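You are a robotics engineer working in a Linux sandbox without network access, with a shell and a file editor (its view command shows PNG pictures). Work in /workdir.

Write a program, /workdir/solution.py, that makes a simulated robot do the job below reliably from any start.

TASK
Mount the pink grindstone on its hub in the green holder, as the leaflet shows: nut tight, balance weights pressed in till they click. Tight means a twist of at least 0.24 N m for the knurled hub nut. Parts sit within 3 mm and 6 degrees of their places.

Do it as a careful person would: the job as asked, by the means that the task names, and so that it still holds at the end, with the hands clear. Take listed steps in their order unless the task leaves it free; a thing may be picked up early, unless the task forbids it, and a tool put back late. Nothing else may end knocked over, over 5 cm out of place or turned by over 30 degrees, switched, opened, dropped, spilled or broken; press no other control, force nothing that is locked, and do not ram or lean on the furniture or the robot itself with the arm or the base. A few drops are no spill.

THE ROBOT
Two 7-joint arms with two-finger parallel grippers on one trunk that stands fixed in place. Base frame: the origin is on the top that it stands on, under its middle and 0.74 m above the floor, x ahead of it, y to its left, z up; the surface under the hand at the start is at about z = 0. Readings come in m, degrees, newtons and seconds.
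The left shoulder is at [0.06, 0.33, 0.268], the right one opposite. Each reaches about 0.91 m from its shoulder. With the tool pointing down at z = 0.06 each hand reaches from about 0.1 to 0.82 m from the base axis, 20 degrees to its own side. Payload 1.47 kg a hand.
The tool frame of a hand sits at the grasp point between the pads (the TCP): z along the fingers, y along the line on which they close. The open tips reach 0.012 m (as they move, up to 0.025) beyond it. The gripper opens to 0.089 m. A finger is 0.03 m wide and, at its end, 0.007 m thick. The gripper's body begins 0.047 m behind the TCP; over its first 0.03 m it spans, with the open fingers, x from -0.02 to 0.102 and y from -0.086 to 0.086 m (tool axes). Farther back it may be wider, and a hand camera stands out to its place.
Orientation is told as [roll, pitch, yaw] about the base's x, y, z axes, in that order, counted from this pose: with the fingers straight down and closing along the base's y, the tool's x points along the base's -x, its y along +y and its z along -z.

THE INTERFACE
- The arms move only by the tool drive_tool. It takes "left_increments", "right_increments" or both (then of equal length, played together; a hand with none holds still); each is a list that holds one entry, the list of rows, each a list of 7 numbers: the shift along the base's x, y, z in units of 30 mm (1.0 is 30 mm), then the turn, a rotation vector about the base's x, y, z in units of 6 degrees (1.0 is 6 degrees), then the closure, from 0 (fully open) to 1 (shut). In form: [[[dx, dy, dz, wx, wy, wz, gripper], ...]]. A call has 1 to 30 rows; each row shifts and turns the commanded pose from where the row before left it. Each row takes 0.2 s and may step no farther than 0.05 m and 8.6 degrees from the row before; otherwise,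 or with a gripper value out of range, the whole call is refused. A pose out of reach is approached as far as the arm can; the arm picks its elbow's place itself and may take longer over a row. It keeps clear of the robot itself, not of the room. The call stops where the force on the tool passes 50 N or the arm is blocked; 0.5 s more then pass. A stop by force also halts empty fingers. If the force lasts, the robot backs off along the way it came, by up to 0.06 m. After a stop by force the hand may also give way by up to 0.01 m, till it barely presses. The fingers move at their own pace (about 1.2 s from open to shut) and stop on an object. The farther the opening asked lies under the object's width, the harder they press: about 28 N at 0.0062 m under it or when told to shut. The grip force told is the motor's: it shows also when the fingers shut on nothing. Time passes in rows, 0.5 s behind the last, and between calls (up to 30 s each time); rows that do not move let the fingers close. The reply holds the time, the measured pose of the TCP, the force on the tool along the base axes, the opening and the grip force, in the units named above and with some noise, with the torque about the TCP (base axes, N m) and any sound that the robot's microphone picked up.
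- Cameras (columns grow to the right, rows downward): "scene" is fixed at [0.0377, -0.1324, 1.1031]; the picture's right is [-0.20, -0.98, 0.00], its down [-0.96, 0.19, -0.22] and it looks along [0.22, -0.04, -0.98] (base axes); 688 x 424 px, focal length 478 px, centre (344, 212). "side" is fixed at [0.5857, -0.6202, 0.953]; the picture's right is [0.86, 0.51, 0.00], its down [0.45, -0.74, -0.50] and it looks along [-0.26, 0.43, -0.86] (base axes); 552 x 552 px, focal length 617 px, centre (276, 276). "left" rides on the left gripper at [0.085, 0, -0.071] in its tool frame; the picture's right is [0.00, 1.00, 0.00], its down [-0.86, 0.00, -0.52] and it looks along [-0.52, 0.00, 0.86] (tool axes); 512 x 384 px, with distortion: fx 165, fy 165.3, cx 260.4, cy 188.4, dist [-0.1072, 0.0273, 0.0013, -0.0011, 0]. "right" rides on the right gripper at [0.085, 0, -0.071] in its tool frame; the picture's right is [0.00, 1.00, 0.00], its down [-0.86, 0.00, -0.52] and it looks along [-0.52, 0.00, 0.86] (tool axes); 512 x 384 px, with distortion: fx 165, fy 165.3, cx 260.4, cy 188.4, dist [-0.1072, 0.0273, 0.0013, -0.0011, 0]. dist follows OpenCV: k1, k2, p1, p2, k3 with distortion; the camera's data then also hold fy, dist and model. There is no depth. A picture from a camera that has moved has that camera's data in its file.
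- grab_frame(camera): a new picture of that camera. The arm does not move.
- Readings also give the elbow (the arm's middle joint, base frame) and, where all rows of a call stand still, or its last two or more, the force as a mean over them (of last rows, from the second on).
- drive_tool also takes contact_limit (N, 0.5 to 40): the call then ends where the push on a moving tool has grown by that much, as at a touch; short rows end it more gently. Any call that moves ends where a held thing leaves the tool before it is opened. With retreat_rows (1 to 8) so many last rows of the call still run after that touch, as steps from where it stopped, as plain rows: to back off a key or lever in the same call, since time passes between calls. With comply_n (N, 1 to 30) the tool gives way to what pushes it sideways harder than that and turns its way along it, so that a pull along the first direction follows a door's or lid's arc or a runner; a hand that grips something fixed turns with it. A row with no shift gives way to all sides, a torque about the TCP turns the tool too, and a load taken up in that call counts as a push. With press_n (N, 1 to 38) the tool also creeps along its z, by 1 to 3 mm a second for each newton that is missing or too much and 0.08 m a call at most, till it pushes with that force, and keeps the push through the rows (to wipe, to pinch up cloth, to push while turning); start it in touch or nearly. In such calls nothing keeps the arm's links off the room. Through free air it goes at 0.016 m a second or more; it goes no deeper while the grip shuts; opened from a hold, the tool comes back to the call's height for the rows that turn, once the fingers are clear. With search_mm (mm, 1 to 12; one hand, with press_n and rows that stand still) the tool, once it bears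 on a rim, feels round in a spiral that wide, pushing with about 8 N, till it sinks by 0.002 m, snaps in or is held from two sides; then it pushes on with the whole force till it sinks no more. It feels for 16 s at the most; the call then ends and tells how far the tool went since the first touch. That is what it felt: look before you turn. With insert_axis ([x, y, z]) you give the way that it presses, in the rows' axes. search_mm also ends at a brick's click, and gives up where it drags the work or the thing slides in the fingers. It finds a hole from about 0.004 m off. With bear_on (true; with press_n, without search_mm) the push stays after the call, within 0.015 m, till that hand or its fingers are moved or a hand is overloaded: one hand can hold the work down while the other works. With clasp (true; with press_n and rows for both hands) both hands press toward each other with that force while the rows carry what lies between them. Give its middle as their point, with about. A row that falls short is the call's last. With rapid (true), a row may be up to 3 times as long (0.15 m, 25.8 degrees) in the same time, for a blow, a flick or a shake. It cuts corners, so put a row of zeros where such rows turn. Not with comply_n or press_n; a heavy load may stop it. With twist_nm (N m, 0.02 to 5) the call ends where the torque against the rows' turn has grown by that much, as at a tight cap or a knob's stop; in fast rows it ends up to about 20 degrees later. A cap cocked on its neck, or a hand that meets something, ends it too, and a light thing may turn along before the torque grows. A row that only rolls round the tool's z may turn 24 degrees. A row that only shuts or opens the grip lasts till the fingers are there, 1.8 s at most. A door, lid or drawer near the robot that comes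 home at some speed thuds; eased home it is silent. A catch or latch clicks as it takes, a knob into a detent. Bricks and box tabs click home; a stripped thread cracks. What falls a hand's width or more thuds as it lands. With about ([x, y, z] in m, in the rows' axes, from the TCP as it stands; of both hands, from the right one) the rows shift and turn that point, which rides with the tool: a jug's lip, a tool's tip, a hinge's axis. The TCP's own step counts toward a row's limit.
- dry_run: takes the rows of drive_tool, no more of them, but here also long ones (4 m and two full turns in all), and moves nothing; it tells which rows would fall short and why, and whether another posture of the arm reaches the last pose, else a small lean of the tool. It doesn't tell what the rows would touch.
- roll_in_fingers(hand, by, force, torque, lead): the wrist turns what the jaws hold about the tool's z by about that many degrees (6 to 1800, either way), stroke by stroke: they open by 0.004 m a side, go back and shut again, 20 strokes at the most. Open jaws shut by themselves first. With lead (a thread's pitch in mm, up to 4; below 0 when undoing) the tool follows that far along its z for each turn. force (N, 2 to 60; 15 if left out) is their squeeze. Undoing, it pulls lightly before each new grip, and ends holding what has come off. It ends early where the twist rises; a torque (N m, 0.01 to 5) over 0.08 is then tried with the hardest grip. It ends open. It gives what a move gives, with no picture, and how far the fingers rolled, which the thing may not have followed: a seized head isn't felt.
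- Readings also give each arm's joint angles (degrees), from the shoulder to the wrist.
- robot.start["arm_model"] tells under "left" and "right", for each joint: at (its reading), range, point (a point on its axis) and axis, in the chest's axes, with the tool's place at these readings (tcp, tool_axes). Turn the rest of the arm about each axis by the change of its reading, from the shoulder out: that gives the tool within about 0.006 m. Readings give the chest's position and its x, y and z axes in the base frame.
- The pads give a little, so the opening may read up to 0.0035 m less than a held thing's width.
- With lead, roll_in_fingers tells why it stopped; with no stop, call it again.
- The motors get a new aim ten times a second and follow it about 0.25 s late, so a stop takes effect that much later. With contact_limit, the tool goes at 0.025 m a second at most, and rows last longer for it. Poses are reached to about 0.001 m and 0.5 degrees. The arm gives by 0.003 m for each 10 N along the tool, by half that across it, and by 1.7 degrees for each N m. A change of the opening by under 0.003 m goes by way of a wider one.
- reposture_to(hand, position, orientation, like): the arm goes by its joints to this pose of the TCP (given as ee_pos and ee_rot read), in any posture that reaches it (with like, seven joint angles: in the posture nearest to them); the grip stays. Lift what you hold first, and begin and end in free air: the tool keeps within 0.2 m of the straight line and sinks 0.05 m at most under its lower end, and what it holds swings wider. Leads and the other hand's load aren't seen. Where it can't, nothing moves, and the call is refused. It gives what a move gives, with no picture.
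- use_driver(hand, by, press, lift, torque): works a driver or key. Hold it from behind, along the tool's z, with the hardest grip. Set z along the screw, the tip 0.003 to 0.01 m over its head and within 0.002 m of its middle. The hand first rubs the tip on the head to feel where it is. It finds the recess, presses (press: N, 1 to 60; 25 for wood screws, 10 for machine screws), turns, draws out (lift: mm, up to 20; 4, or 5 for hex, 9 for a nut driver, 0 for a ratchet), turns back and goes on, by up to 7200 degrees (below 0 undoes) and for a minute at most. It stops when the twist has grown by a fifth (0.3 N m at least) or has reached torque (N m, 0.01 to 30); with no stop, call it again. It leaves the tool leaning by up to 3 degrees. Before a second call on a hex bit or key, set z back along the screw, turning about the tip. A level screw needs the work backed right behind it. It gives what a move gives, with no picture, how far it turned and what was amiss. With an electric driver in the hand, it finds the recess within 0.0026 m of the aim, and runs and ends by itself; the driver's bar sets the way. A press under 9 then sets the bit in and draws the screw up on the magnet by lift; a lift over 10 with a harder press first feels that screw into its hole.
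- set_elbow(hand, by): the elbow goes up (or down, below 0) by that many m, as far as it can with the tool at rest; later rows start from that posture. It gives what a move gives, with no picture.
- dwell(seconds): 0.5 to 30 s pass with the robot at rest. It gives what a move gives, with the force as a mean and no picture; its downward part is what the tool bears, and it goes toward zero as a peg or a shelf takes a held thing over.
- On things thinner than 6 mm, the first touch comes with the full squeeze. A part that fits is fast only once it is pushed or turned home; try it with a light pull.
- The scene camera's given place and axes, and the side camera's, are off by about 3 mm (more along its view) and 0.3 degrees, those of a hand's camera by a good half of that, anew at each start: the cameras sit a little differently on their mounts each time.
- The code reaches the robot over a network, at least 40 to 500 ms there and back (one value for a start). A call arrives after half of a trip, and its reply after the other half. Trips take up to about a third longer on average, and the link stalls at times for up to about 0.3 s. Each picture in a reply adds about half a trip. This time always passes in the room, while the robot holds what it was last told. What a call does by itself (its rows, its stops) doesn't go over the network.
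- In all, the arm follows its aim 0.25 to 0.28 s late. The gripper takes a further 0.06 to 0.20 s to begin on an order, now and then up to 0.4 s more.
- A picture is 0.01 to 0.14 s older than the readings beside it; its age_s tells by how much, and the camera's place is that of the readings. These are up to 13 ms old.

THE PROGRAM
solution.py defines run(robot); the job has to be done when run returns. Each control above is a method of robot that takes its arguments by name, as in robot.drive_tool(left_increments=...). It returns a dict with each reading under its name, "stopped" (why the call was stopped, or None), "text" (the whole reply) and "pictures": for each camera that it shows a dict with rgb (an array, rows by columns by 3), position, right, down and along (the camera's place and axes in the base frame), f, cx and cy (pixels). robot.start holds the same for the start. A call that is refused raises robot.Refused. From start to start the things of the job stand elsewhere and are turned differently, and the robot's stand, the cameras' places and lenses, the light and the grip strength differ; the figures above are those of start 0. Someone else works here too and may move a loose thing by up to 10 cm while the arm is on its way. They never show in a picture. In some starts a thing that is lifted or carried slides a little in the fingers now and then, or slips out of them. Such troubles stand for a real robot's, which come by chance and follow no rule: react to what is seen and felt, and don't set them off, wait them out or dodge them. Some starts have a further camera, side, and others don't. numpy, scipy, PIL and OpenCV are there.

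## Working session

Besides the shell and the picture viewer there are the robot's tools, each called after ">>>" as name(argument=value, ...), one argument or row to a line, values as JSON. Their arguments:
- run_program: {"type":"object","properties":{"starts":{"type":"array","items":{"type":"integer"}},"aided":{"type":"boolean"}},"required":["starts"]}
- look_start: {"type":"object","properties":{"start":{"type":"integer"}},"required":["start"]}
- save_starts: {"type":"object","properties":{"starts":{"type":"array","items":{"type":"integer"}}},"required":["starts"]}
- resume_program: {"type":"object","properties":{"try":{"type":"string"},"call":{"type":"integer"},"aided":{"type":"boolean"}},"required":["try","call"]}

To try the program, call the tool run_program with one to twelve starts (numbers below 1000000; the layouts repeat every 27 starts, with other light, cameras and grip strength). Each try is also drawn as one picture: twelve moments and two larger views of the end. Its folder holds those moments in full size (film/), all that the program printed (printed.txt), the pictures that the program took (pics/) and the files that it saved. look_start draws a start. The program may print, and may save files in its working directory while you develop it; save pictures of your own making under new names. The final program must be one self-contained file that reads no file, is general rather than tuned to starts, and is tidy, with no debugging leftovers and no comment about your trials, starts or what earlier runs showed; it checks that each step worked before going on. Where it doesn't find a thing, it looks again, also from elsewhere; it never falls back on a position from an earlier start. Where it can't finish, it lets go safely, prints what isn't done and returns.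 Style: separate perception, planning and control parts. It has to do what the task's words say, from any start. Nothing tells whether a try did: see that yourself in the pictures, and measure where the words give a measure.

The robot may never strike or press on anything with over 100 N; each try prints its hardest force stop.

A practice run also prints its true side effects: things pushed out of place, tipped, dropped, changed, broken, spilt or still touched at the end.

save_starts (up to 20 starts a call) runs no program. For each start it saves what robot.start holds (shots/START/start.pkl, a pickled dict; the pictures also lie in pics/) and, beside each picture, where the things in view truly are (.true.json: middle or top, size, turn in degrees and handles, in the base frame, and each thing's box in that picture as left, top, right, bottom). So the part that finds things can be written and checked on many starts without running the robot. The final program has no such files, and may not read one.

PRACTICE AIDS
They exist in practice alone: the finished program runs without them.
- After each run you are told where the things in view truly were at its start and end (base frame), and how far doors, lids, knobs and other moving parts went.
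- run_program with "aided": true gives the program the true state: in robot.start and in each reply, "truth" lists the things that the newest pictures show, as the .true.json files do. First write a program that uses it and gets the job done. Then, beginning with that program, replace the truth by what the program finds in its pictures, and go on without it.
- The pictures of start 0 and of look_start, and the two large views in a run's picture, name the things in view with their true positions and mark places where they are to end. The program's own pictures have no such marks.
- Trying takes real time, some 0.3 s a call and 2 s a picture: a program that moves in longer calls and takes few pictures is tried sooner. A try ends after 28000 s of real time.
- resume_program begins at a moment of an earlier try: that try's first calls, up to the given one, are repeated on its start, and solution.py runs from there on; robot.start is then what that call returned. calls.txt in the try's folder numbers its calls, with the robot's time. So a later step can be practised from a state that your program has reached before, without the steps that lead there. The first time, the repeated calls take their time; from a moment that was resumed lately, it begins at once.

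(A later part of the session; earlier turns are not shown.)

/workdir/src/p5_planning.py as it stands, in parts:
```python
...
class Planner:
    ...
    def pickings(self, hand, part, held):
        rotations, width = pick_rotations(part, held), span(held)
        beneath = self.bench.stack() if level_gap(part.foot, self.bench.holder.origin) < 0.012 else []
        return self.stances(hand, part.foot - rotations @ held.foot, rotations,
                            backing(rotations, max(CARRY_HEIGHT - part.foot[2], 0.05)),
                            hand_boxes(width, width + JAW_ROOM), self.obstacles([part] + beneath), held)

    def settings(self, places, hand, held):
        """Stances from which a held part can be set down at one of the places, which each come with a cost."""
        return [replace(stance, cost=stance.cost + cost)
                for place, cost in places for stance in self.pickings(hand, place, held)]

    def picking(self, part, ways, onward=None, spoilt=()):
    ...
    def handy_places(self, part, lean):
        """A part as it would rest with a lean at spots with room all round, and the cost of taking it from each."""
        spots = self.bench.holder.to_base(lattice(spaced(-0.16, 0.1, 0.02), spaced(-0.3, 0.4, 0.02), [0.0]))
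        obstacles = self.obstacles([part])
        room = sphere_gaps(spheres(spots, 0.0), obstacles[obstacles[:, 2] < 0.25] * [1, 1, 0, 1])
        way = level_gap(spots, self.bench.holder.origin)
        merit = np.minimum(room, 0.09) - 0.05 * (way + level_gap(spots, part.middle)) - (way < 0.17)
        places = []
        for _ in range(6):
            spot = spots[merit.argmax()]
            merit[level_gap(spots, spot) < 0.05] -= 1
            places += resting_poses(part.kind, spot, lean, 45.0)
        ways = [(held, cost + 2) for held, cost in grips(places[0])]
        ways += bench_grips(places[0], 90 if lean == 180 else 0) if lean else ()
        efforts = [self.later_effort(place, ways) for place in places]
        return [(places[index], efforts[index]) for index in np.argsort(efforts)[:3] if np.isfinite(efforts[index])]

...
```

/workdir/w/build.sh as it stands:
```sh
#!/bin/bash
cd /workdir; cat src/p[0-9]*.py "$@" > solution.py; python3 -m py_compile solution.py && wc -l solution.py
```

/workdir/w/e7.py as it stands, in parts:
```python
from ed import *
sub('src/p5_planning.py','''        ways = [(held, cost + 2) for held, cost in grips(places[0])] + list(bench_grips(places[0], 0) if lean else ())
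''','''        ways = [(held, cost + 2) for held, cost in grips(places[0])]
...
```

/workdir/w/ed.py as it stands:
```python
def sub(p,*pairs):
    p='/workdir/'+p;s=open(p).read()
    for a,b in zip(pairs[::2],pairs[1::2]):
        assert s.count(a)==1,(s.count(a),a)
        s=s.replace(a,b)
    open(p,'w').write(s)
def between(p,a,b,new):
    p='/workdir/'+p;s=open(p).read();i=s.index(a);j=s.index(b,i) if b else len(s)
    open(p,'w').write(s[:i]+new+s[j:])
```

```bash
cd /workdir; sed -n 420,540p src/p8_job.py; cat w/c23.py; cat w/fake.py
```

```text
    def mount_stone(self):
        self.clear_round_holder()
        stone = self.scout.loose("stone")[0]
        cradle = self.planner.cradling(stone, self.failed_cradles)
        if cradle is None:
            others = [part for part in self.bench.loose() if part is not stone]
            self.handler.set_aside(min(others, key=lambda part: level_gap(part.middle, stone.middle)))
            raise Setback("room had to be made beside the stone")
        if not self.bearer.take(stone, cradle):
            self.failed_cradles.append(cradle)
            raise Setback("the hands got no hold of the stone")
        self.bearer.put_on()

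    def start_nut(self):
        """Only the nut's foot takes the thread; a nut that slides over it is laid aside to be turned over."""
        handler, seats = self.handler, self.on_axis(NUT_START)
        hand = handler.fetch("nut", seats)
        seat = handler.bring(hand, seats, STUD_TOP)
        handler.feel_in(hand, seat, 5)
        if handler.rise(hand, seat) < -0.002:
            handler.lower(hand, seat - 0.004 * UP, 5)
        if handler.rise(hand, seat) < -0.0055:
            self.rig.shift(hand, (CARRY_HEIGHT - handler.in_hand(hand).foot[2]) * UP, speed=0.02)
            self.pilot.held[hand] = self.pilot.held[hand].flipped()
            for lean in (90, 180):
                if handler.set_down(hand, self.planner.handy_places(handler.in_hand(hand), lean)):
                    break
            raise Setback("the nut slid over the thread")
        handler.release(hand)

    def tighten_nut(self):
        """Rolls the nut down; the lesser torque is for fingers that slip before the greater one."""
        rig, nut = self.rig, self.bench.stack("nut")[0]
        held, _ = next(grips(nut))
        stance = self.pilot.reach_any([
            replace(stance, cost=stance.cost + abs(stance.joints[6]) / 200)
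            for hand in HANDS for stance in self.planner.placings(hand, held, self.on_axis(NUT_SEAT)(held))])
        if not stance:
            raise Trouble("no hand gets over the nut")
        hand = stance.hand
        rig.set_opening(hand, nut.shape.grip_width + JAW_ROOM)
        rig.align(hand, nut.foot - stance.rotation @ held.foot, stance.rotation, speed=0.025, contact_limit=5)
        self.nut_is_tight = any(rig.screw(hand, torque) for torque in NUT_TORQUES)
        nut.foot[2] = max((rig.position(hand) + rig.rotation(hand) @ held.foot)[2], NUT_SEAT)
        self.handler.withdraw(hand)

    def inspect_nut(self):
        """Whether the tight nut bears on the flange; the flange's holes are found in the same views."""
        views, nut = self.scout.circle_stack(3), self.bench.stack("nut")[0]
        seen, _ = fit_stacked(views, "nut", self.bench.holder.origin, spaced(NUT_SEAT, STUD_TOP, 0.003))
        nut.foot[2] = max(seen.foot[2], NUT_SEAT)
        holes, clearness = find_holes(views, self.bench.stack("flange")[0])
        self.empty_holes = list(holes * [1, 1, 0] + WEIGHT_SEAT * UP)
        return self.nut_is_tight and nut.foot[2] < NUT_SEAT + 0.0025 and clearness > 0.1

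    def mount_weight(self):
        handler = self.handler
        self.rig.sounds.clear()
        hand = handler.fetch("weight", self.in_holes)
        for search_mm in (3, 4, 5):
            seat = handler.bring(hand, self.in_holes, NUT_SEAT)
            if handler.feel_in(hand, seat, 10, search_mm) or self.rig.heard_click():
                break
            self.rig.shift(hand, (CARRY_HEIGHT - handler.in_hand(hand).foot[2]) * UP, speed=0.03)
        else:
            handler.lower(hand, seat, 5)
        handler.release(hand)

    def inspect_weight(self):
        """Whether a further weight stands in a hole and has clicked; it is pressed home if it has not yet."""
        views = self.scout.circle_stack(2)
        weights = [Part("weight", hole, mounted=True) for hole in self.empty_holes]
        supports = [fit_resting(views, [weight], 0.002)[1] for weight in weights]
        weight = weights[int(np.argmax(supports))]
        if not self.rig.heard_click() and not (max(supports) > LEAST_SUPPORT["weight"] and self.press_home(weight)):
            self.scout.lose(weight)
            return False
        if any("pop" in sound for sound in self.rig.sounds):
            for earlier in self.bench.stack("weight"):
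                self.press_home(earlier)
        self.bench.parts.append(weight)
        del self.empty_holes[weights.index(weight)]
        return True

    def press_home(self, weight):
        """Presses on a weight with shut fingertips that miss the nut; tells whether it clicked or is that deep."""
        outward = azimuth(weight.foot - self.bench.holder.origin)
        point = weight.foot + weight.shape.height * UP + 0.011 * heading(outward)
        for force in (14, 24):
            rise = self.handler.press(point, outward + np.array([0.0, 180.0]), 0.0, force)
            if self.rig.heard_click():
                return True
        return abs(rise) < 0.002


STEP_NAMES = ("hub into the holder", "first blotter on", "stone on", "second blotter on", "outer flange on",
              "nut on the stud", "nut tight", "first weight in", "second weight in", "third weight in")


def run(robot):
    job, done = None, 0
    try:
        rig = Rig(robot)
        bench, views = find_bench(rig)
        job = Job(Scout(Pilot(rig, Planner(rig.chains, bench))))
        job.scout.survey(views)
        for act, check in job.steps():
            job.persist(act, check)
            print(f"Done: {STEP_NAMES[done]}.")
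            done += 1
    except (Trouble, robot.Refused) as trouble:
        print(f"Stopped: {trouble}. Not done: {', '.join(STEP_NAMES[done:])}.")
    finally:
        if job:
            job.stand_clear()
from off import *
S=pickle.load(open('/workdir/shots/4/start.pkl','rb'));ch={h:Chain(S,h) for h in HANDS}
b=truebench(4);b.surveyed=True;o=b.holder.origin
b.parts=b.loose('weight')+[Part(k,o+h*UP,mounted=True) for k,h in (('hub',HUB_SEAT),('stone',STONE_SEAT),('flange',FLANGE_SEAT))]
P=Planner(ch,b);nut=Part('nut',o+0.123*UP)
for held,c in list(grips(nut))[:6:2]+list(grips(Part('nut',o,heading(0.))))[:2]:
    f=held.flipped();out=[]
    for lean in (90,180):
        pl=P.handy_places(nut.flipped(),lean);out.append((lean,len(pl),[len(P.settings(pl,h,f)) for h in HANDS]))
    print(round(pitch_of(held)),round(pitch_of(f)),out)
inv=resting_poses('nut',o+[0,.2,0],180)[0]
print([(round(pitch_of(h)),round(c,1)) for h,c in bench_grips(inv,90)],[(round(pitch_of(h)),round(c,1)) for h,c in bench_grips(inv,0)])
"""kinematic stand-in with perception replaced by the truth"""
from off import *
import traceback,copy
class Refused(Exception): pass
class Fake:
    Refused=Refused
    def __init__(s,n):
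        s.start=S=pickle.load(open(f'/workdir/shots/{n}/start.pkl','rb'));s.ch={h:Chain(S,h) for h in HANDS}
        s.q={h:np.array(S[h+'_joint angles']) for h in HANDS};s.p={h:np.array(S[h+'_ee_pos']) for h in HANDS};s.R={h:rpy(S[h+'_ee_rot']) for h in HANDS};s.w=dict.fromkeys(HANDS,FULL_OPENING);s.n=0;s.notes=[];s.floor=dict.fromkeys(HANDS,0)
    def reply(s,stopped=None,text=''):
        s.n+=1;r=dict(stopped=stopped,text=text,time_s=s.n)
        for h in HANDS:
            near=level_gap(s.p['left'],s.p['right'])<0.2 and s.R['left'][2,2]>-0.9
            r.update({h+'_ee_pos':s.p[h].copy(),h+'_ee_rot':Rotation.from_matrix(s.R[h]@TOOL_DOWN).as_euler('xyz',degrees=True),h+'_gripper_width':s.w[h],h+'_gripper_force':20.,h+'_contact_force':-7*s.R[h][:,2],h+'_moment':np.array([0,0,0.3]),h+'_joint angles':s.q[h]})
        return r
    def play(s,h,rows):
        p,R,q=s.p[h],s.R[h],s.q[h];ok=True
        for i,r in enumerate(np.array(rows)):
            assert np.linalg.norm(r[:3])*0.03<=0.05 and np.linalg.norm(r[3:6])*6<=8.6 and 0<=r[6]<=1,r
            p=p+r[:3]*0.03;R=turn(r[3:6]*6)@R
            if i%6==5 or i==len(rows)-1: j,st=s.ch[h].solve(p[None],R[None],q[None]);q=j[0];ok&=bool(np.isfinite(st[0]))
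        return p,R,q,ok
    def drive_tool(s,**a):
        for h in HANDS:
            if h+'_increments' in a:
                rows=a[h+'_increments'][0];assert len(rows)<=30
                s.p[h],s.R[h],s.q[h],ok=s.play(h,rows)
                if not ok: s.notes.append('IK:'+'/'.join(f.name for f in traceback.extract_stack()[-7:-3]))
                s.w[h]=max(FULL_OPENING*(1-rows[-1][6]),s.floor[h] if s.w[h]>=s.floor[h] else 0)
        return s.reply(text='heard: snap')
    def dry_run(s,**a):
        ok=all(s.play(k.split('_')[0],v[0])[3] for k,v in a.items())
        if not ok: s.notes.append('DRY')
        return s.reply(text='every row is in reach' if ok else 'no')
    def dwell(s,seconds): return s.reply()
    def roll_in_fingers(s,hand,**a): s.w[hand]=0.04;return s.reply('the twist at the wrist rose to the torque asked for')
    def grab_frame(s,camera): return dict(text='',pictures=s.start['pictures'])
    def reposture_to(s,hand,position,orientation,like):
        qs=sweep([s.q[hand],np.array(like)]);o=other(hand)
        P=Planner(s.ch,None);g=sphere_gaps(P.arm_spheres(hand,qs),P.arm_spheres(o,s.q[o])).min()
        if g<0.01: s.notes.append(f'ARMS{g:.3f}')
        s.p[hand]=np.array(position);s.R[hand]=rpy(orientation);s.q[hand]=np.array(like);return s.reply()
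def go(n,seed=0):
    rng=np.random.default_rng(seed*100+n);G=run.__globals__;tb=truebench(n);F=Fake(n);ev=F.notes
    tb.surveyed=True
    for k in COUNTS:
        while len(tb.loose(k))<COUNTS[k]: tb.parts.append(Planner(F.ch,tb).handy_places(Part(k,tb.holder.origin),0)[0][0])
    if seed:
        for p in rng.permutation([p for p in tb.parts if p.kind not in STAND_HEIGHTS])[:3]:
            for _ in range(50):
                q=p.moved(np.eye(3),rng.uniform(0.03,0.1)*heading(rng.uniform(0,360)))
                if p.shape.toppled and rng.random()<0.6: q=resting_poses(p.kind,q.foot*[1,1,0],rng.choice(p.shape.toppled))[rng.integers(24)]
                o=Planner(F.ch,tb).obstacles([p]);o=o[o[:,2]-o[:,3]<0.06]*[1,1,0,1]
                if sphere_gaps(part_spheres(q)*[1,1,0,1],o).min()>0.02 and tb.open_at(q.foot[None])[0]: p.foot,p.axis=q.foot,q.axis;break
    G.update(find_holder=lambda v:tb.holder,find_leaflet=lambda v,h:tb.leaflet,calibrate=lambda v,h:(h,{}),find_fixtures=lambda b,v:tb.fixtures,
      find_loose_parts=lambda b,v,l,h:[] if b.parts else tb.parts,fit_part=lambda v,g,*a:(g[0],0.8),fit_resting=lambda v,g,*a:(g[0],0.8 if v else 0))
    a0=rng.uniform(0,120);G['fit_held']=lambda v,p,c:(p,0.8);G['find_holes']=lambda v,f:(f.foot+0.012*UP+HOLE_CIRCLE*heading(a0+np.array([0,120,240.])),0.5)
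    out=[];G['print']=lambda *a:None if str(a[0]).lower().startswith(('done','snap')) else out.append(str(a))
    def grasp(self,part,st,held):
        F.floor[st.hand]=span(held);ev.append(f"{part.kind[:2]}{round(part.lean) or ''}:{st.hand[0]}{yp(st.rotation)[1]}c{st.cost:.0f}");return _g(self,part,st,held)
    def take(self,st,c): ev.append(f'st:{c.touch*1000:.0f}');return _t(self,st,c)
    def reach(self,goal,other_stays=False):
        r=_r(self,goal,other_stays)
        if not r: ev.append('x'+traceback.extract_stack()[-2].name[:3].replace('<ge',traceback.extract_stack()[-4].name[:6]))
        return r
    def rise(self,hand,seat):
        r=_ri(self,hand,seat)
        return r if self.pilot.held[hand].kind!='nut' or (seed and not any('slid over' in o for o in out)) else max(r,0)
    Handler.rise=rise
    StoneBearer.squeeze=lambda s,n:True;tb.surveyed=True
    Handler.grasp=grasp;StoneBearer.take=take;Pilot.reach=reach
    t0=time.time()
    try: run(F)
    except Exception: out.append('File'+' '.join(traceback.format_exc()[-150:].split()))
    del G['print'];print(n,seed,F.n,f'{time.time()-t0:.0f}s',*ev,*[o[:700 if 'File' in o else 110] for o in out if 'first had' not in o],flush=True)
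_ri=Handler.rise
_g,_t,_r=Handler.grasp,StoneBearer.take,Pilot.reach
if __name__=='__main__':
    seed=int(sys.argv[1]);L=list(map(int,sys.argv[2:])) or list(LAY)
    import multiprocessing as mp
    with mp.get_context('fork').Pool(2) as P: P.starmap(go,[(n,seed) for n in L],1)
```

```bash
cd /workdir; sed -n 1,200p src/p1_model.py
```

```text
"""Mounts a grindstone on its hub in the holder, in the order of the leaflet:
hub, blotter, stone, blotter, outer flange, nut, three balance weights.

The file has five parts: model, perception, planning, control and the job itself.
Lengths are in metres and angles in degrees, in the robot's base frame unless said otherwise.
"""
import contextlib
import itertools
from dataclasses import dataclass, field, replace
from functools import partial

import cv2
import numpy as np
from scipy import ndimage
from scipy.optimize import least_squares
from scipy.spatial.distance import cdist
from scipy.spatial.transform import Rotation

# ======================================================================================
# Model: the parts, the bench and the robot
# ======================================================================================

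HANDS = ("left", "right")
UP = np.array([0.0, 0.0, 1.0])
TOOL_DOWN = np.diag([-1.0, 1.0, -1.0])


class Trouble(Exception):
    """The job cannot go on; the message tells what was seen or felt."""


class Setback(Trouble):
    """A step did not work, but may be tried again."""


def unit(vectors):
    return vectors / np.maximum(np.linalg.norm(vectors, axis=-1, keepdims=True), 1e-12)


def heading(angle):
    """Level unit vector(s) at an angle from the base's x."""
    angle = np.radians(angle)
    return np.stack([np.cos(angle), np.sin(angle), np.zeros_like(angle)], axis=-1)


def azimuth(vector):
    return np.degrees(np.arctan2(vector[..., 1], vector[..., 0]))


def wrap(angle, period=360.0):
    return (angle + period / 2) % period - period / 2


def turn(vector):
    """Rotation matrix of a rotation vector."""
    return Rotation.from_rotvec(np.array(vector, float), degrees=True).as_matrix()


def tool_rotation(pitch, yaw):
    """Tool axes with a level closing line; a positive pitch raises the hand's camera."""
    return turn(np.multiply.outer(yaw, UP)) @ turn([0, pitch, 0]) @ TOOL_DOWN


def level_gap(a, b):
    return np.linalg.norm((a - b)[..., :2], axis=-1)


def lattice(*ranges):
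    """All combinations of the values given for each coordinate, one to a row."""
    return np.stack(np.meshgrid(*ranges, indexing="ij"), axis=-1).reshape(-1, len(ranges))


def spaced(low, high, step):
    return np.linspace(low, high, int(np.ceil((high - low) / step - 1e-9)) + 1)


def other(hand):
    return HANDS[1 - HANDS.index(hand)]


@dataclass(frozen=True)
class Shape:
    """A turned part: its sections as (radius, bottom, top) from the foot up, and its bore's radius.

    `gripped` is the section that the fingers hold; `toppled` are the leans at which it rests if it falls over.
    """
    sections: tuple
    bore: float = 0.0
    gripped: int = 0
    toppled: tuple = ()

    @property
    def radius(self):
        return max(section[0] for section in self.sections)

    @property
    def height(self):
        return self.sections[-1][2]

    @property
    def grip_width(self):
        return 2 * self.sections[self.gripped][0]

    def rest_height(self, lean):
        """How high the middle of the foot is over the lowest point."""
        sine, cosine = np.sin(np.radians(lean)), np.cos(np.radians(lean))
        return max(radius * sine - height * cosine for radius, *ends in self.sections for height in ends)


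SHAPES = {
    "hub": Shape(((0.0165, 0.0, 0.012), (0.029, 0.012, 0.023), (0.0125, 0.023, 0.049),
                  (0.006, 0.049, 0.069)), gripped=2, toppled=(35, 90, 116)),
    "blotter": Shape(((0.029, 0.0, 0.002),), bore=0.013),
    "stone": Shape(((0.075, 0.0, 0.016),), bore=0.013),
    "flange": Shape(((0.029, 0.0, 0.012),), bore=0.013),
    "nut": Shape(((0.0145, 0.0, 0.018),), bore=0.0063, toppled=(90,)),
    "weight": Shape(((0.003, 0.0, 0.006), (0.006, 0.006, 0.023)), gripped=1, toppled=(90,)),
}
COUNTS = {"stone": 1, "blotter": 2, "flange": 1, "hub": 1, "nut": 1, "weight": 3}
STAND_HEIGHTS = {"stone": 0.030, "blotter": 0.020}

PLATE_HALF, PLATE_TOP = 0.055, 0.010
COLLAR_HALF, COLLAR_TOP = 0.0282, 0.044
HOLE_CIRCLE = 0.022
THREAD_LEAD_MM = 1.75

# Heights of the parts' feet in the finished stack.
HUB_SEAT, LOWER_BLOTTER_SEAT, STONE_SEAT, UPPER_BLOTTER_SEAT = 0.032, 0.055, 0.057, 0.073
FLANGE_SEAT, NUT_SEAT, NUT_START, WEIGHT_SEAT = 0.0743, 0.0863, 0.096, 0.079
SPIGOT_TOP, STUD_TOP = (HUB_SEAT + section[2] for section in SHAPES["hub"].sections[2:])

LEAFLET_WIDTH, LEAFLET_LENGTH, LEAFLET_SLOPE = 0.42, 0.305, 60.5
# The bench top around the holder: towards the wall behind the leaflet, and to the left.
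BENCH_DEPTH, BENCH_WIDTH = (-0.38, 0.45), (-0.60, 0.64)


@dataclass(eq=False)
class Part:
    """Where a part is believed to be: the middle of its foot and its axis from there."""
    kind: str
    foot: np.ndarray
    axis: np.ndarray = field(default_factory=UP.copy)
    mounted: bool = False

    @property
    def shape(self):
        return SHAPES[self.kind]

    @property
    def middle(self):
        return self.foot + self.axis * self.shape.height / 2

    @property
    def lean(self):
        return np.degrees(np.arctan2(level_gap(self.axis, 0), self.axis[2]))

    @property
    def lying(self):
        return self.lean > 45

    @property
    def ground(self):
        """The height of its lowest point."""
        return self.foot[2] - self.shape.rest_height(self.lean)

    @property
    def frame(self):
        """The least rotation that takes the base's z to the part's axis."""
        return turn(heading(azimuth(self.axis) + 90) * self.lean)

    def moved(self, rotation, shift):
        return replace(self, foot=rotation @ self.foot + shift, axis=rotation @ self.axis)

    def flipped(self):
        """The part with its two ends swapped."""
        return replace(self, foot=self.foot + self.shape.height * self.axis, axis=-self.axis)

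    def seen_from(self, rotation, origin):
        """The part in the axes of a tool."""
        return self.moved(rotation.T, -rotation.T @ origin)


@dataclass
class Place:
    """A spot on the bench with a direction."""
    origin: np.ndarray
    yaw: float

    def to_base(self, points):
        return np.asarray(points, float) @ turn(self.yaw * UP).T + self.origin

    def to_local(self, points):
        return (points - self.origin) @ turn(self.yaw * UP)


def leaflet_points(across, up):
    """Points of the sheet, in the axes of a Place at the middle of its lower edge."""
    slope = np.radians(LEAFLET_SLOPE)
    return np.stack(np.broadcast_arrays(up * np.cos(slope), across, up * np.sin(slope)), axis=-1)
```

```bash
cd /workdir/w; cat > e8.py <<'EOF'
from ed import *
sub('src/p5_planning.py','''        """Stances from which a held part can be set down at one of the places, which each come with a cost."""
        return [replace(stance, cost=stance.cost + cost)
                for place, cost in places for stance in self.pickings(hand, place, held)]
''','''        """Stances from which a held part can be set down, for the first few of the places (with costs) that suit."""
        options = ([replace(stance, cost=stance.cost + cost) for stance in self.pickings(hand, place, held)]
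                   for place, cost in places)
        return [stance for stances in itertools.islice(filter(None, options), 3) for stance in stances]
''','''for index in np.argsort(efforts)[:3] if np.isfinite''','''for index in np.argsort(efforts) if np.isfinite''')
EOF
python3 e8.py; cd ..; w/build.sh; cd w; export OMP_NUM_THREADS=1; time python3 fake.py 3 0 1 5 9 11 12 10 2
```

```text
2325 solution.py
0 3 366 53s hu:l0c0 bl:l0c1 we:r-28c6 st:-9 bl:r0c1 fl:l0c0 nu:r0c0 nu180:l-30c3 nu90:l45c1 we:l0c0 we:r-28c2 we90:l0c2 we90:l60c4 we:l0c0 ('Setback: the nut slid over the thread.',)
1 3 375 90s hu90:l-30c3 hu90:r45c4 bl:r0c1 we90:r0c2 st:-9 bl:r15c2 fl:r-15c0 nu90:r0c1 nu90:l-30c5 nu:l0c0 nu180:l-30c3 nu90:l45c1 we90:l45c1 we:l0c0 we:l0c1 ('Setback: the nut slid over the thread.',)
5 3 324 54s hu35:r34c0 bl:r0c1 we90:r0c3 st:-9 bl:r0c1 fl:l-15c0 nu:l0c0 nu180:l60c7 nu90:r45c2 we90:r45c1 we:l0c0 we:l0c0 ('Setback: the nut slid over the thread.',)
11 3 224 35s hu90:r45c3 hu:l0c0 bl:l0c1 st:-9 ARMS0.010 bl:r0c1 fl:l15c0 nu:r0c0 ('Setback: the nut slid over the thread.',) ('Setback: no hand can take up the nut at [ 0.172 -0.072  0.009].',) ('Stopped: no loose nut is to be seen in a pose from which it can be mounted. Not done: nut on the stud, nut t
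9 3 384 90s hu:l0c0 bl:r0c1 st:-9 bl:r0c1 fl:l0c0 nu:r0c0 nu180:r60c9 nu90:l0c1 nu90:l45c1 we90:r45c2 we90:r45c4 DRY we90:r45c8 DRY we:l0c0 we90:r45c4 DRY we90:r45c8 DRY we90:r0c3 we90:l15c3 we90:r45c2 ('Setback: the nut slid over the thread.',)
12 3 307 46s hu:r-30c2 bl:l0c1 st:7 bl:l0c1 fl:l15c0 nu:l15c0 nu180:r60c5 nu90:r45c3 we:r0c0 we:l0c0 we:l0c0 ('Setback: the nut slid over the thread.',)
10 3 51 41s ('Setback: no hand can take up the hub at [0.201 0.304 0.021].',) ('Stopped: no loose hub is to be seen in a pose from which it can be mounted. Not done: hub into the holder, f
2 3 339 56s hu:l0c0 bl:r0c1 we90:l0c2 st:-9 bl:r0c1 fl:r15c0 nu:r0c0 nu180:r60c4 nu90:l-30c5 nu:r0c0 we90:l45c0 we:l0c0 we:l0c0 ('Setback: the nut slid over the thread.',)
real	4m5.093s
user	7m42.491s
sys	0m0.422s
```

```bash
cd /workdir; cat w/drop.py w/dbg.py w/trace.py w/sm.py; ls runs | grep 021; python3 w/sm.py 021 | cut -c1-260 | head -70
```

```text
_grip = Handler.grip
DROP = {}
def _w(self, hand, part, held):
    r = _grip(self, hand, part, held); rig = self.rig
    if 'rng' not in DROP:
        DROP['rng'] = rng = np.random.default_rng(int(rig.robot.start['pictures']['scene']['rgb'].sum()))
        DROP['todo'] = list(rng.permutation(['hub', 'blotter', 'nut', 'weight', 'flange'])[:3])
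    rng = DROP['rng']
    if r and part.kind in DROP['todo']:
        DROP['todo'].remove(part.kind)
        h = rng.uniform(0.015, 0.07); p, R = rig.pose(hand); ask = rig.asked_opening[hand]
        tilt = rng.choice([0, 35, 50]) * (part.kind in ('hub', 'nut')) * (1 if pitch_of(held) <= 0 else -1)
        print(f'DROP {part.kind} {h:.3f} {tilt}')
        rig.shift(hand, 0.012 * UP)
        rig.move(hand, p + backing(R, h + 0.015 * (tilt != 0)) + 0.2 * h * heading(rng.uniform(0, 360)), turn(tilt * R[:, 1]) @ R, contact_limit=5)
        rig.set_opening(hand, span(held) + 0.012); rig.shift(hand, backing(R, 0.04)); rig.set_opening(hand, ask)
    return r
Handler.grip = _w

# ---- development wrapper ----
import pickle, time, traceback, builtins
np.set_printoptions(precision=4, suppress=True, linewidth=220)
DBG = {'n': 0, 'calls': 0, 'truth': {}, 'tag': '', 'cpu': time.process_time()}
def log(*a):
    with open('log.txt', 'a') as f: builtins.print(*a, file=f)
def print(*a):
    log('##', *a); builtins.print(*a)
_call, _view = Rig.call, Rig.view
def _where():
    return '/'.join(f.name for f in traceback.extract_stack() if f.name not in ('run', '<module>', '_dview', '_where', 'look', '<listcomp>', '<lambda>', '_w', 'main', '_dcall') and 'solution' in f.filename)
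def _dcall(self, control, **a):
    cpu = time.process_time() - DBG['cpu']
    if cpu > 3: log('   cpu %.1f' % cpu)
    try:
        r = _call(self, control, **a)
    except self.robot.Refused as e:
        log('   REFUSED', control, a if control != 'drive_tool' else '', str(e)[:300]); raise
    finally: DBG['cpu'] = time.process_time()
    DBG['calls'] += 1
    if control == 'grab_frame':
        DBG['truth'] = r.get('truth')
        return r
    hs = [h for h in HANDS if h + '_increments' in a or a.get('hand') == h]
    if hs: DBG['hs'] = hs
    for h in DBG.get('hs', []):
        log(f"   {r['time_s']:6.1f} {control[:5]} {h[0]}", ' '.join(f'{k}={v}' for k, v in a.items() if not k.endswith('ments') and k not in ('hand', 'position', 'orientation', 'like', 'about', 'insert_axis', 'seconds')),
              (np.array(r[h + '_ee_pos']) * 1000).round(1), r[h + '_ee_rot'], 'F', r[h + '_contact_force'], 'Mz', r[h + '_moment'][2], 'w', r[h + '_gripper_width'], r[h + '_gripper_force'],
              ('dq%.0f' % np.abs(np.array(a['like']) - r[h + '_joint angles']).max()) if 'like' in a else '', 'STOP ' + r['stopped'][:160] if r['stopped'] else '')
    for l in r['text'].split('\n'):
        if l and not l.startswith(('left_', 'right_', 'chest', 'time_s', 'stopped')) and 'joints allow' not in l: log('      >', l[:250])
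    return r
def _dview(self, camera, picture):
    v = _view(self, camera, picture)
    truth = DBG['truth'] if DBG['calls'] else self.robot.start.get('truth')
    v.id = DBG['n']; DBG['n'] += 1; v.truth = truth
    p = {k: x for k, x in picture.items() if k != 'rgb'}; p['png'] = cv2.imencode('.png', picture['rgb'])[1].tobytes()
    p['position'] = v.given_origin; p.update(zip(CAMERA_AXES, v.given_axes))
    tag = DBG['tag'] or _where()
    pickle.dump(dict(camera=camera, picture=p, links=v.links, hands=v.hands, colour=v.bench_colour, error=self.mount_errors.get(camera), truth=truth, tag=tag, time=self.state['time_s']), open(f'v{v.id:03d}.pkl', 'wb'))
    log(f'   view {v.id} {camera} {tag}')
    return v
Rig.call, Rig.view = _dcall, _dview
KIND = {'wheel hub': 'hub', 'blue card blotter': 'blotter', 'pink grindstone': 'stone', 'outer flange': 'flange', 'knurled hub nut': 'nut', 'brass balance weight': 'weight'}
def truepart(t):
    k = KIND[t['name']]; c = np.array(t['centre'])
    if t['tilt'] > 45:
        ax = heading(float(t['yaw']) - 90); return Part(k, c - ax * SHAPES[k].height / 2, ax)
    return Part(k, np.array([c[0], c[1], t['foot_top_z'][0]]))

def _tr(kind, near):
    T = [t for t in DBG['truth'] or [] if KIND.get(t['name']) == kind]
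    if not T: return ''
    t = min(T, key=lambda t: np.linalg.norm(t['centre'] - near))
    return f"ERR {((near - t['centre']) * 1000).round(1)} tilt {t['tilt']} yaw {t['yaw']}"
def _ps(p): return f"{p.kind} {(p.foot * 1000).round(1)} ax {np.degrees(p.axis[:2]).round(1)}"
def _wrapfit(name):
    f = globals()[name]
    def _w(*a, **k):
        r = f(*a, **k)
        who = traceback.extract_stack()[-2].name
        if who not in ('find_parts', 'fit_resting', 'fit_held', 'fit_stacked') and not (who in ('strayed', '<listcomp>') and r[1] > 0.8 * LEAST_SUPPORT[r[0].kind]):
            log('   FIT', who, _ps(r[0]), 's%.2f' % r[1], _tr(r[0].kind, r[0].middle))
        return r
    globals()[name] = _w
for _n in ('fit_resting', 'fit_held', 'fit_stacked', 'fit_part'): _wrapfit(_n)
def _show(x):
    if isinstance(x, Part): return _ps(x)
    if isinstance(x, Stance): return f"{x.hand} {(x.position * 1000).round()} yaw {wrap(azimuth(x.rotation[:, 1]) - 90):.0f} pitch {np.degrees(np.arctan2(x.rotation[2, 0], -x.rotation[2, 2])):.0f} c{x.cost:.1f}"
    if isinstance(x, (list, tuple)): return '[' + '; '.join(map(_show, x)) + ']'
    if isinstance(x, View): return 'v%d' % x.id
    if isinstance(x, (float, np.floating)): return '%.4f' % x
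    return str(x) if isinstance(x, (str, int, bool, np.bool_, np.ndarray, Cradle, type(None))) else '.'
def _wrapm(cls, name, before=True):
    f = getattr(cls, name) if cls else globals()[name]
    def _w(*a, **k):
        if before: log('>>', name, _show(a[1:]))
        r = f(*a, **k)
        if r is not None: log('<<', name, _show(r))
        return r
    setattr(cls, name, _w) if cls else globals().__setitem__(name, _w)
for _c, _ns in ((Handler, 'grasp set_aside release press'), (Rig, 'feel_way'), (Scout, 'search_near search_bench'), (Bench, 'note'), (StoneBearer, 'take'), (Job, 'inspect inspect_weight inspect_nut press_home')):
    for _n in _ns.split(): _wrapm(_c, _n)
for _c, _ns in ((Handler, 'rise'), (None, 'find_holes')):
    for _n in _ns.split(): _wrapm(_c, _n, False)
_cal = calibrate
def calibrate(views, holder):
    r = _cal(views, holder); log('CALIB', r)
    pickle.dump(dict(holder=(r[0].origin, r[0].yaw), errors=r[1]), open('calib.pkl', 'wb'))
    return r
_cg = Handler.check_grip
def _w(self, hand):
    h = self.pilot.held[hand]; _cg(self, hand); g = self.pilot.held[hand]
    log('   HELD', h.kind, 'moved', ((g.middle - h.middle) * 1000).round(1), 'pitch %.1f -> %.1f' % (pitch_of(h), pitch_of(g)), 'before:', _tr(h.kind, h.moved(self.rig.rotation(hand), self.rig.position(hand)).middle))
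Handler.check_grip = _w
def print(*a):
    log('##', *a)
    if not str(a[0]).lower().startswith('done'): builtins.print(*a)
_run = run
def run(robot):
    try: _run(robot)
    except Exception:
        log(traceback.format_exc()); builtins.print('CRASH', traceback.format_exc().splitlines()[-1])
import sys,glob,re
for d in sorted(glob.glob(f'/workdir/runs/{sys.argv[1]}_start*'),key=lambda d:int(d.split('start')[-1])):
    o=[]
    for l in open(d+'/log.txt'):
        l=l.strip()
        if l.startswith('## Done'): o.append('|')
        elif l.startswith('## Setback'): o.append('{'+l[12:70]+'}')
        elif l.startswith('##'): o.append('{'+l[3:90]+'}')
        elif l.startswith('>> grasp'): m=re.search(r'\[(\w\w).*?; (\w).*pitch (-?\d+)',l);o.append(m[1]+':'+m[2]+m[3])
        elif l.startswith('>> take'): o.append('st:'+re.search(r'touch=([-.\d]+)',l)[1])
        elif l.startswith('<<') and l.endswith('False'): o.append('!'+l.split()[1])
        elif l.startswith(('>> set_aside','>> search','>> press','>> feel_way')): o.append(l.split()[1])
        elif 'search_mm' in l: o.append('srch')
        elif l.startswith('> heard'): o.append('('+l[9:]+')')
        elif l.startswith('HELD'):
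            m=re.search(r'moved \[(.*?)\]',l);v=max(abs(float(x)) for x in m[1].split())
            if v>1.5: o.append('slid%.0f'%v)
        elif l.startswith('REFUSED'): o.append('REF')
        elif 'STOP' in l and not re.search('force on the tool|sank|twist at|torque grew|held thing',l): o.append('STOP:'+l.split('STOP')[1][:60])
        elif 'Traceback' in l: o.append('CRASH')
    print(d.split('start')[-1],*o)
021_start54
021_start55
021_start56
021_start57
021_start58
021_start59
021_start60
021_start61
021_start62
021_start63
021_start64
021_start66
54 search_bench hu:l0 {DROP hub 0.068 0} {the hub slipped out of the left hand.} search_near hu:l0 | bl:l0 !inspect press | set_aside we:l0 st:-0.009 | bl:r0 | fl:l0 {DROP flange 0.027 0} {the flange slipped out of the left hand.} search_near fl:l0 | nu:r0 {DR
55 hu:l-15 | bl:r0 !inspect press | st:-0.009 {the stone is not firmly between the hands.} !inspect press !inspect st:-0.009 {the stone is not firmly between the hands.} !inspect press | bl:r15 | fl:r-15 {DROP flange 0.053 0} {the flange slipped out of the rig
56 hu:l0 | bl:r0 {DROP blotter 0.032 0} {the blotter slipped out of the right hand.} search_near bl:r0 !inspect press | st:-0.009 | bl:l-16 | fl:r15 {DROP flange 0.037 0} {the flange slipped out of the right hand.} search_near REF fl:r15 {the flange slipped ou
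57 hu:l-15 {DROP hub 0.023 35} {the hub slipped out of the left hand.} search_near search_bench hu:r15 | bl:r0 {DROP blotter 0.041 0} {the blotter slipped out of the right hand.} search_near bl:l0 !inspect press !inspect bl:l23 !inspect press | st:0.007 | bl:l
58 hu:l-15 | bl:r0 | st:-0.009 | bl:l0 | fl:r0 {DROP flange 0.049 0} {the flange slipped out of the right hand.} search_near fl:r0 slid6 | nu:r15 {DROP nut 0.018 -50} {the nut slipped out of the right hand.} search_near set_aside nu:r0 search_near {the nut is 
59 hu:l0 search_near {the hub is no longer where it was seen.} hu:l0 | bl:r0 !inspect press | st:-0.009 | bl:r0 | fl:l-15 {DROP flange 0.019 0} {the flange slipped out of the left hand.} search_near fl:l-15 | nu:l0 {DROP nut 0.066 0} {the nut slipped out of th
60 hu:l0 | bl:r0 {DROP blotter 0.070 0} {the blotter slipped out of the right hand.} search_near bl:r0 | st:-0.009 | bl:l7 | fl:r0 {DROP flange 0.049 0} {the flange slipped out of the right hand.} search_near fl:l0 | set_aside {Stopped: no hand can take up the
61 hu:l0 {DROP hub 0.025 50} {the hub slipped out of the left hand.} search_near set_aside hu:r56 search_near {the hub is no longer where it was seen.} hu:r0 | bl:r0 !inspect press | st:-0.009 | bl:l0 | fl:r0 | nu:l15 {DROP nut 0.053 -50} {the nut slipped out 
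62 hu:l0 | bl:r0 {DROP blotter 0.045 0} {the blotter slipped out of the right hand.} search_near bl:r0 | st:-0.009 | bl:r12 | fl:r0 | nu:l15 {DROP nut 0.032 0} {the nut slipped out of the left hand.} search_near set_aside nu:l-0 {the nut first had to be moved 
63 hu:l0 | bl:r0 {DROP blotter 0.057 0} {the blotter slipped out of the right hand.} search_near bl:r0 !inspect press !inspect bl:l25 | st:-0.009 | bl:l-13 | fl:l0 {DROP flange 0.042 0} {the flange slipped out of the left hand.} search_near fl:l0 search_near {
64 hu:r15 {DROP hub 0.048 0} {the hub slipped out of the right hand.} search_near REF REF feel_way hu:r15 | bl:r0 {DROP blotter 0.046 0} {the blotter slipped out of the right hand.} search_near bl:r0 | st:-0.009 | bl:l27 | fl:l0 | nu:l0 | | we:l0 {DROP weight 
66 hu:r-30 {DROP hub 0.068 0} {the hub slipped out of the right hand.} search_near hu:l15 REF REF REF feel_way | bl:l0 | st:-0.009 | bl:l0 | fl:l0 {DROP flange 0.021 0} {the flange slipped out of the left hand.} search_near fl:l0 | nu:l15 {DROP nut 0.031 -35} 
```

```bash
cd /workdir; w/build.sh w/dbg.py w/trace.py w/drop.py; python3 -c "import solution"; df -h /workdir | tail -1
```

```text
2448 solution.py
/dev/vda        252G  4.4G   77G   6% /
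```

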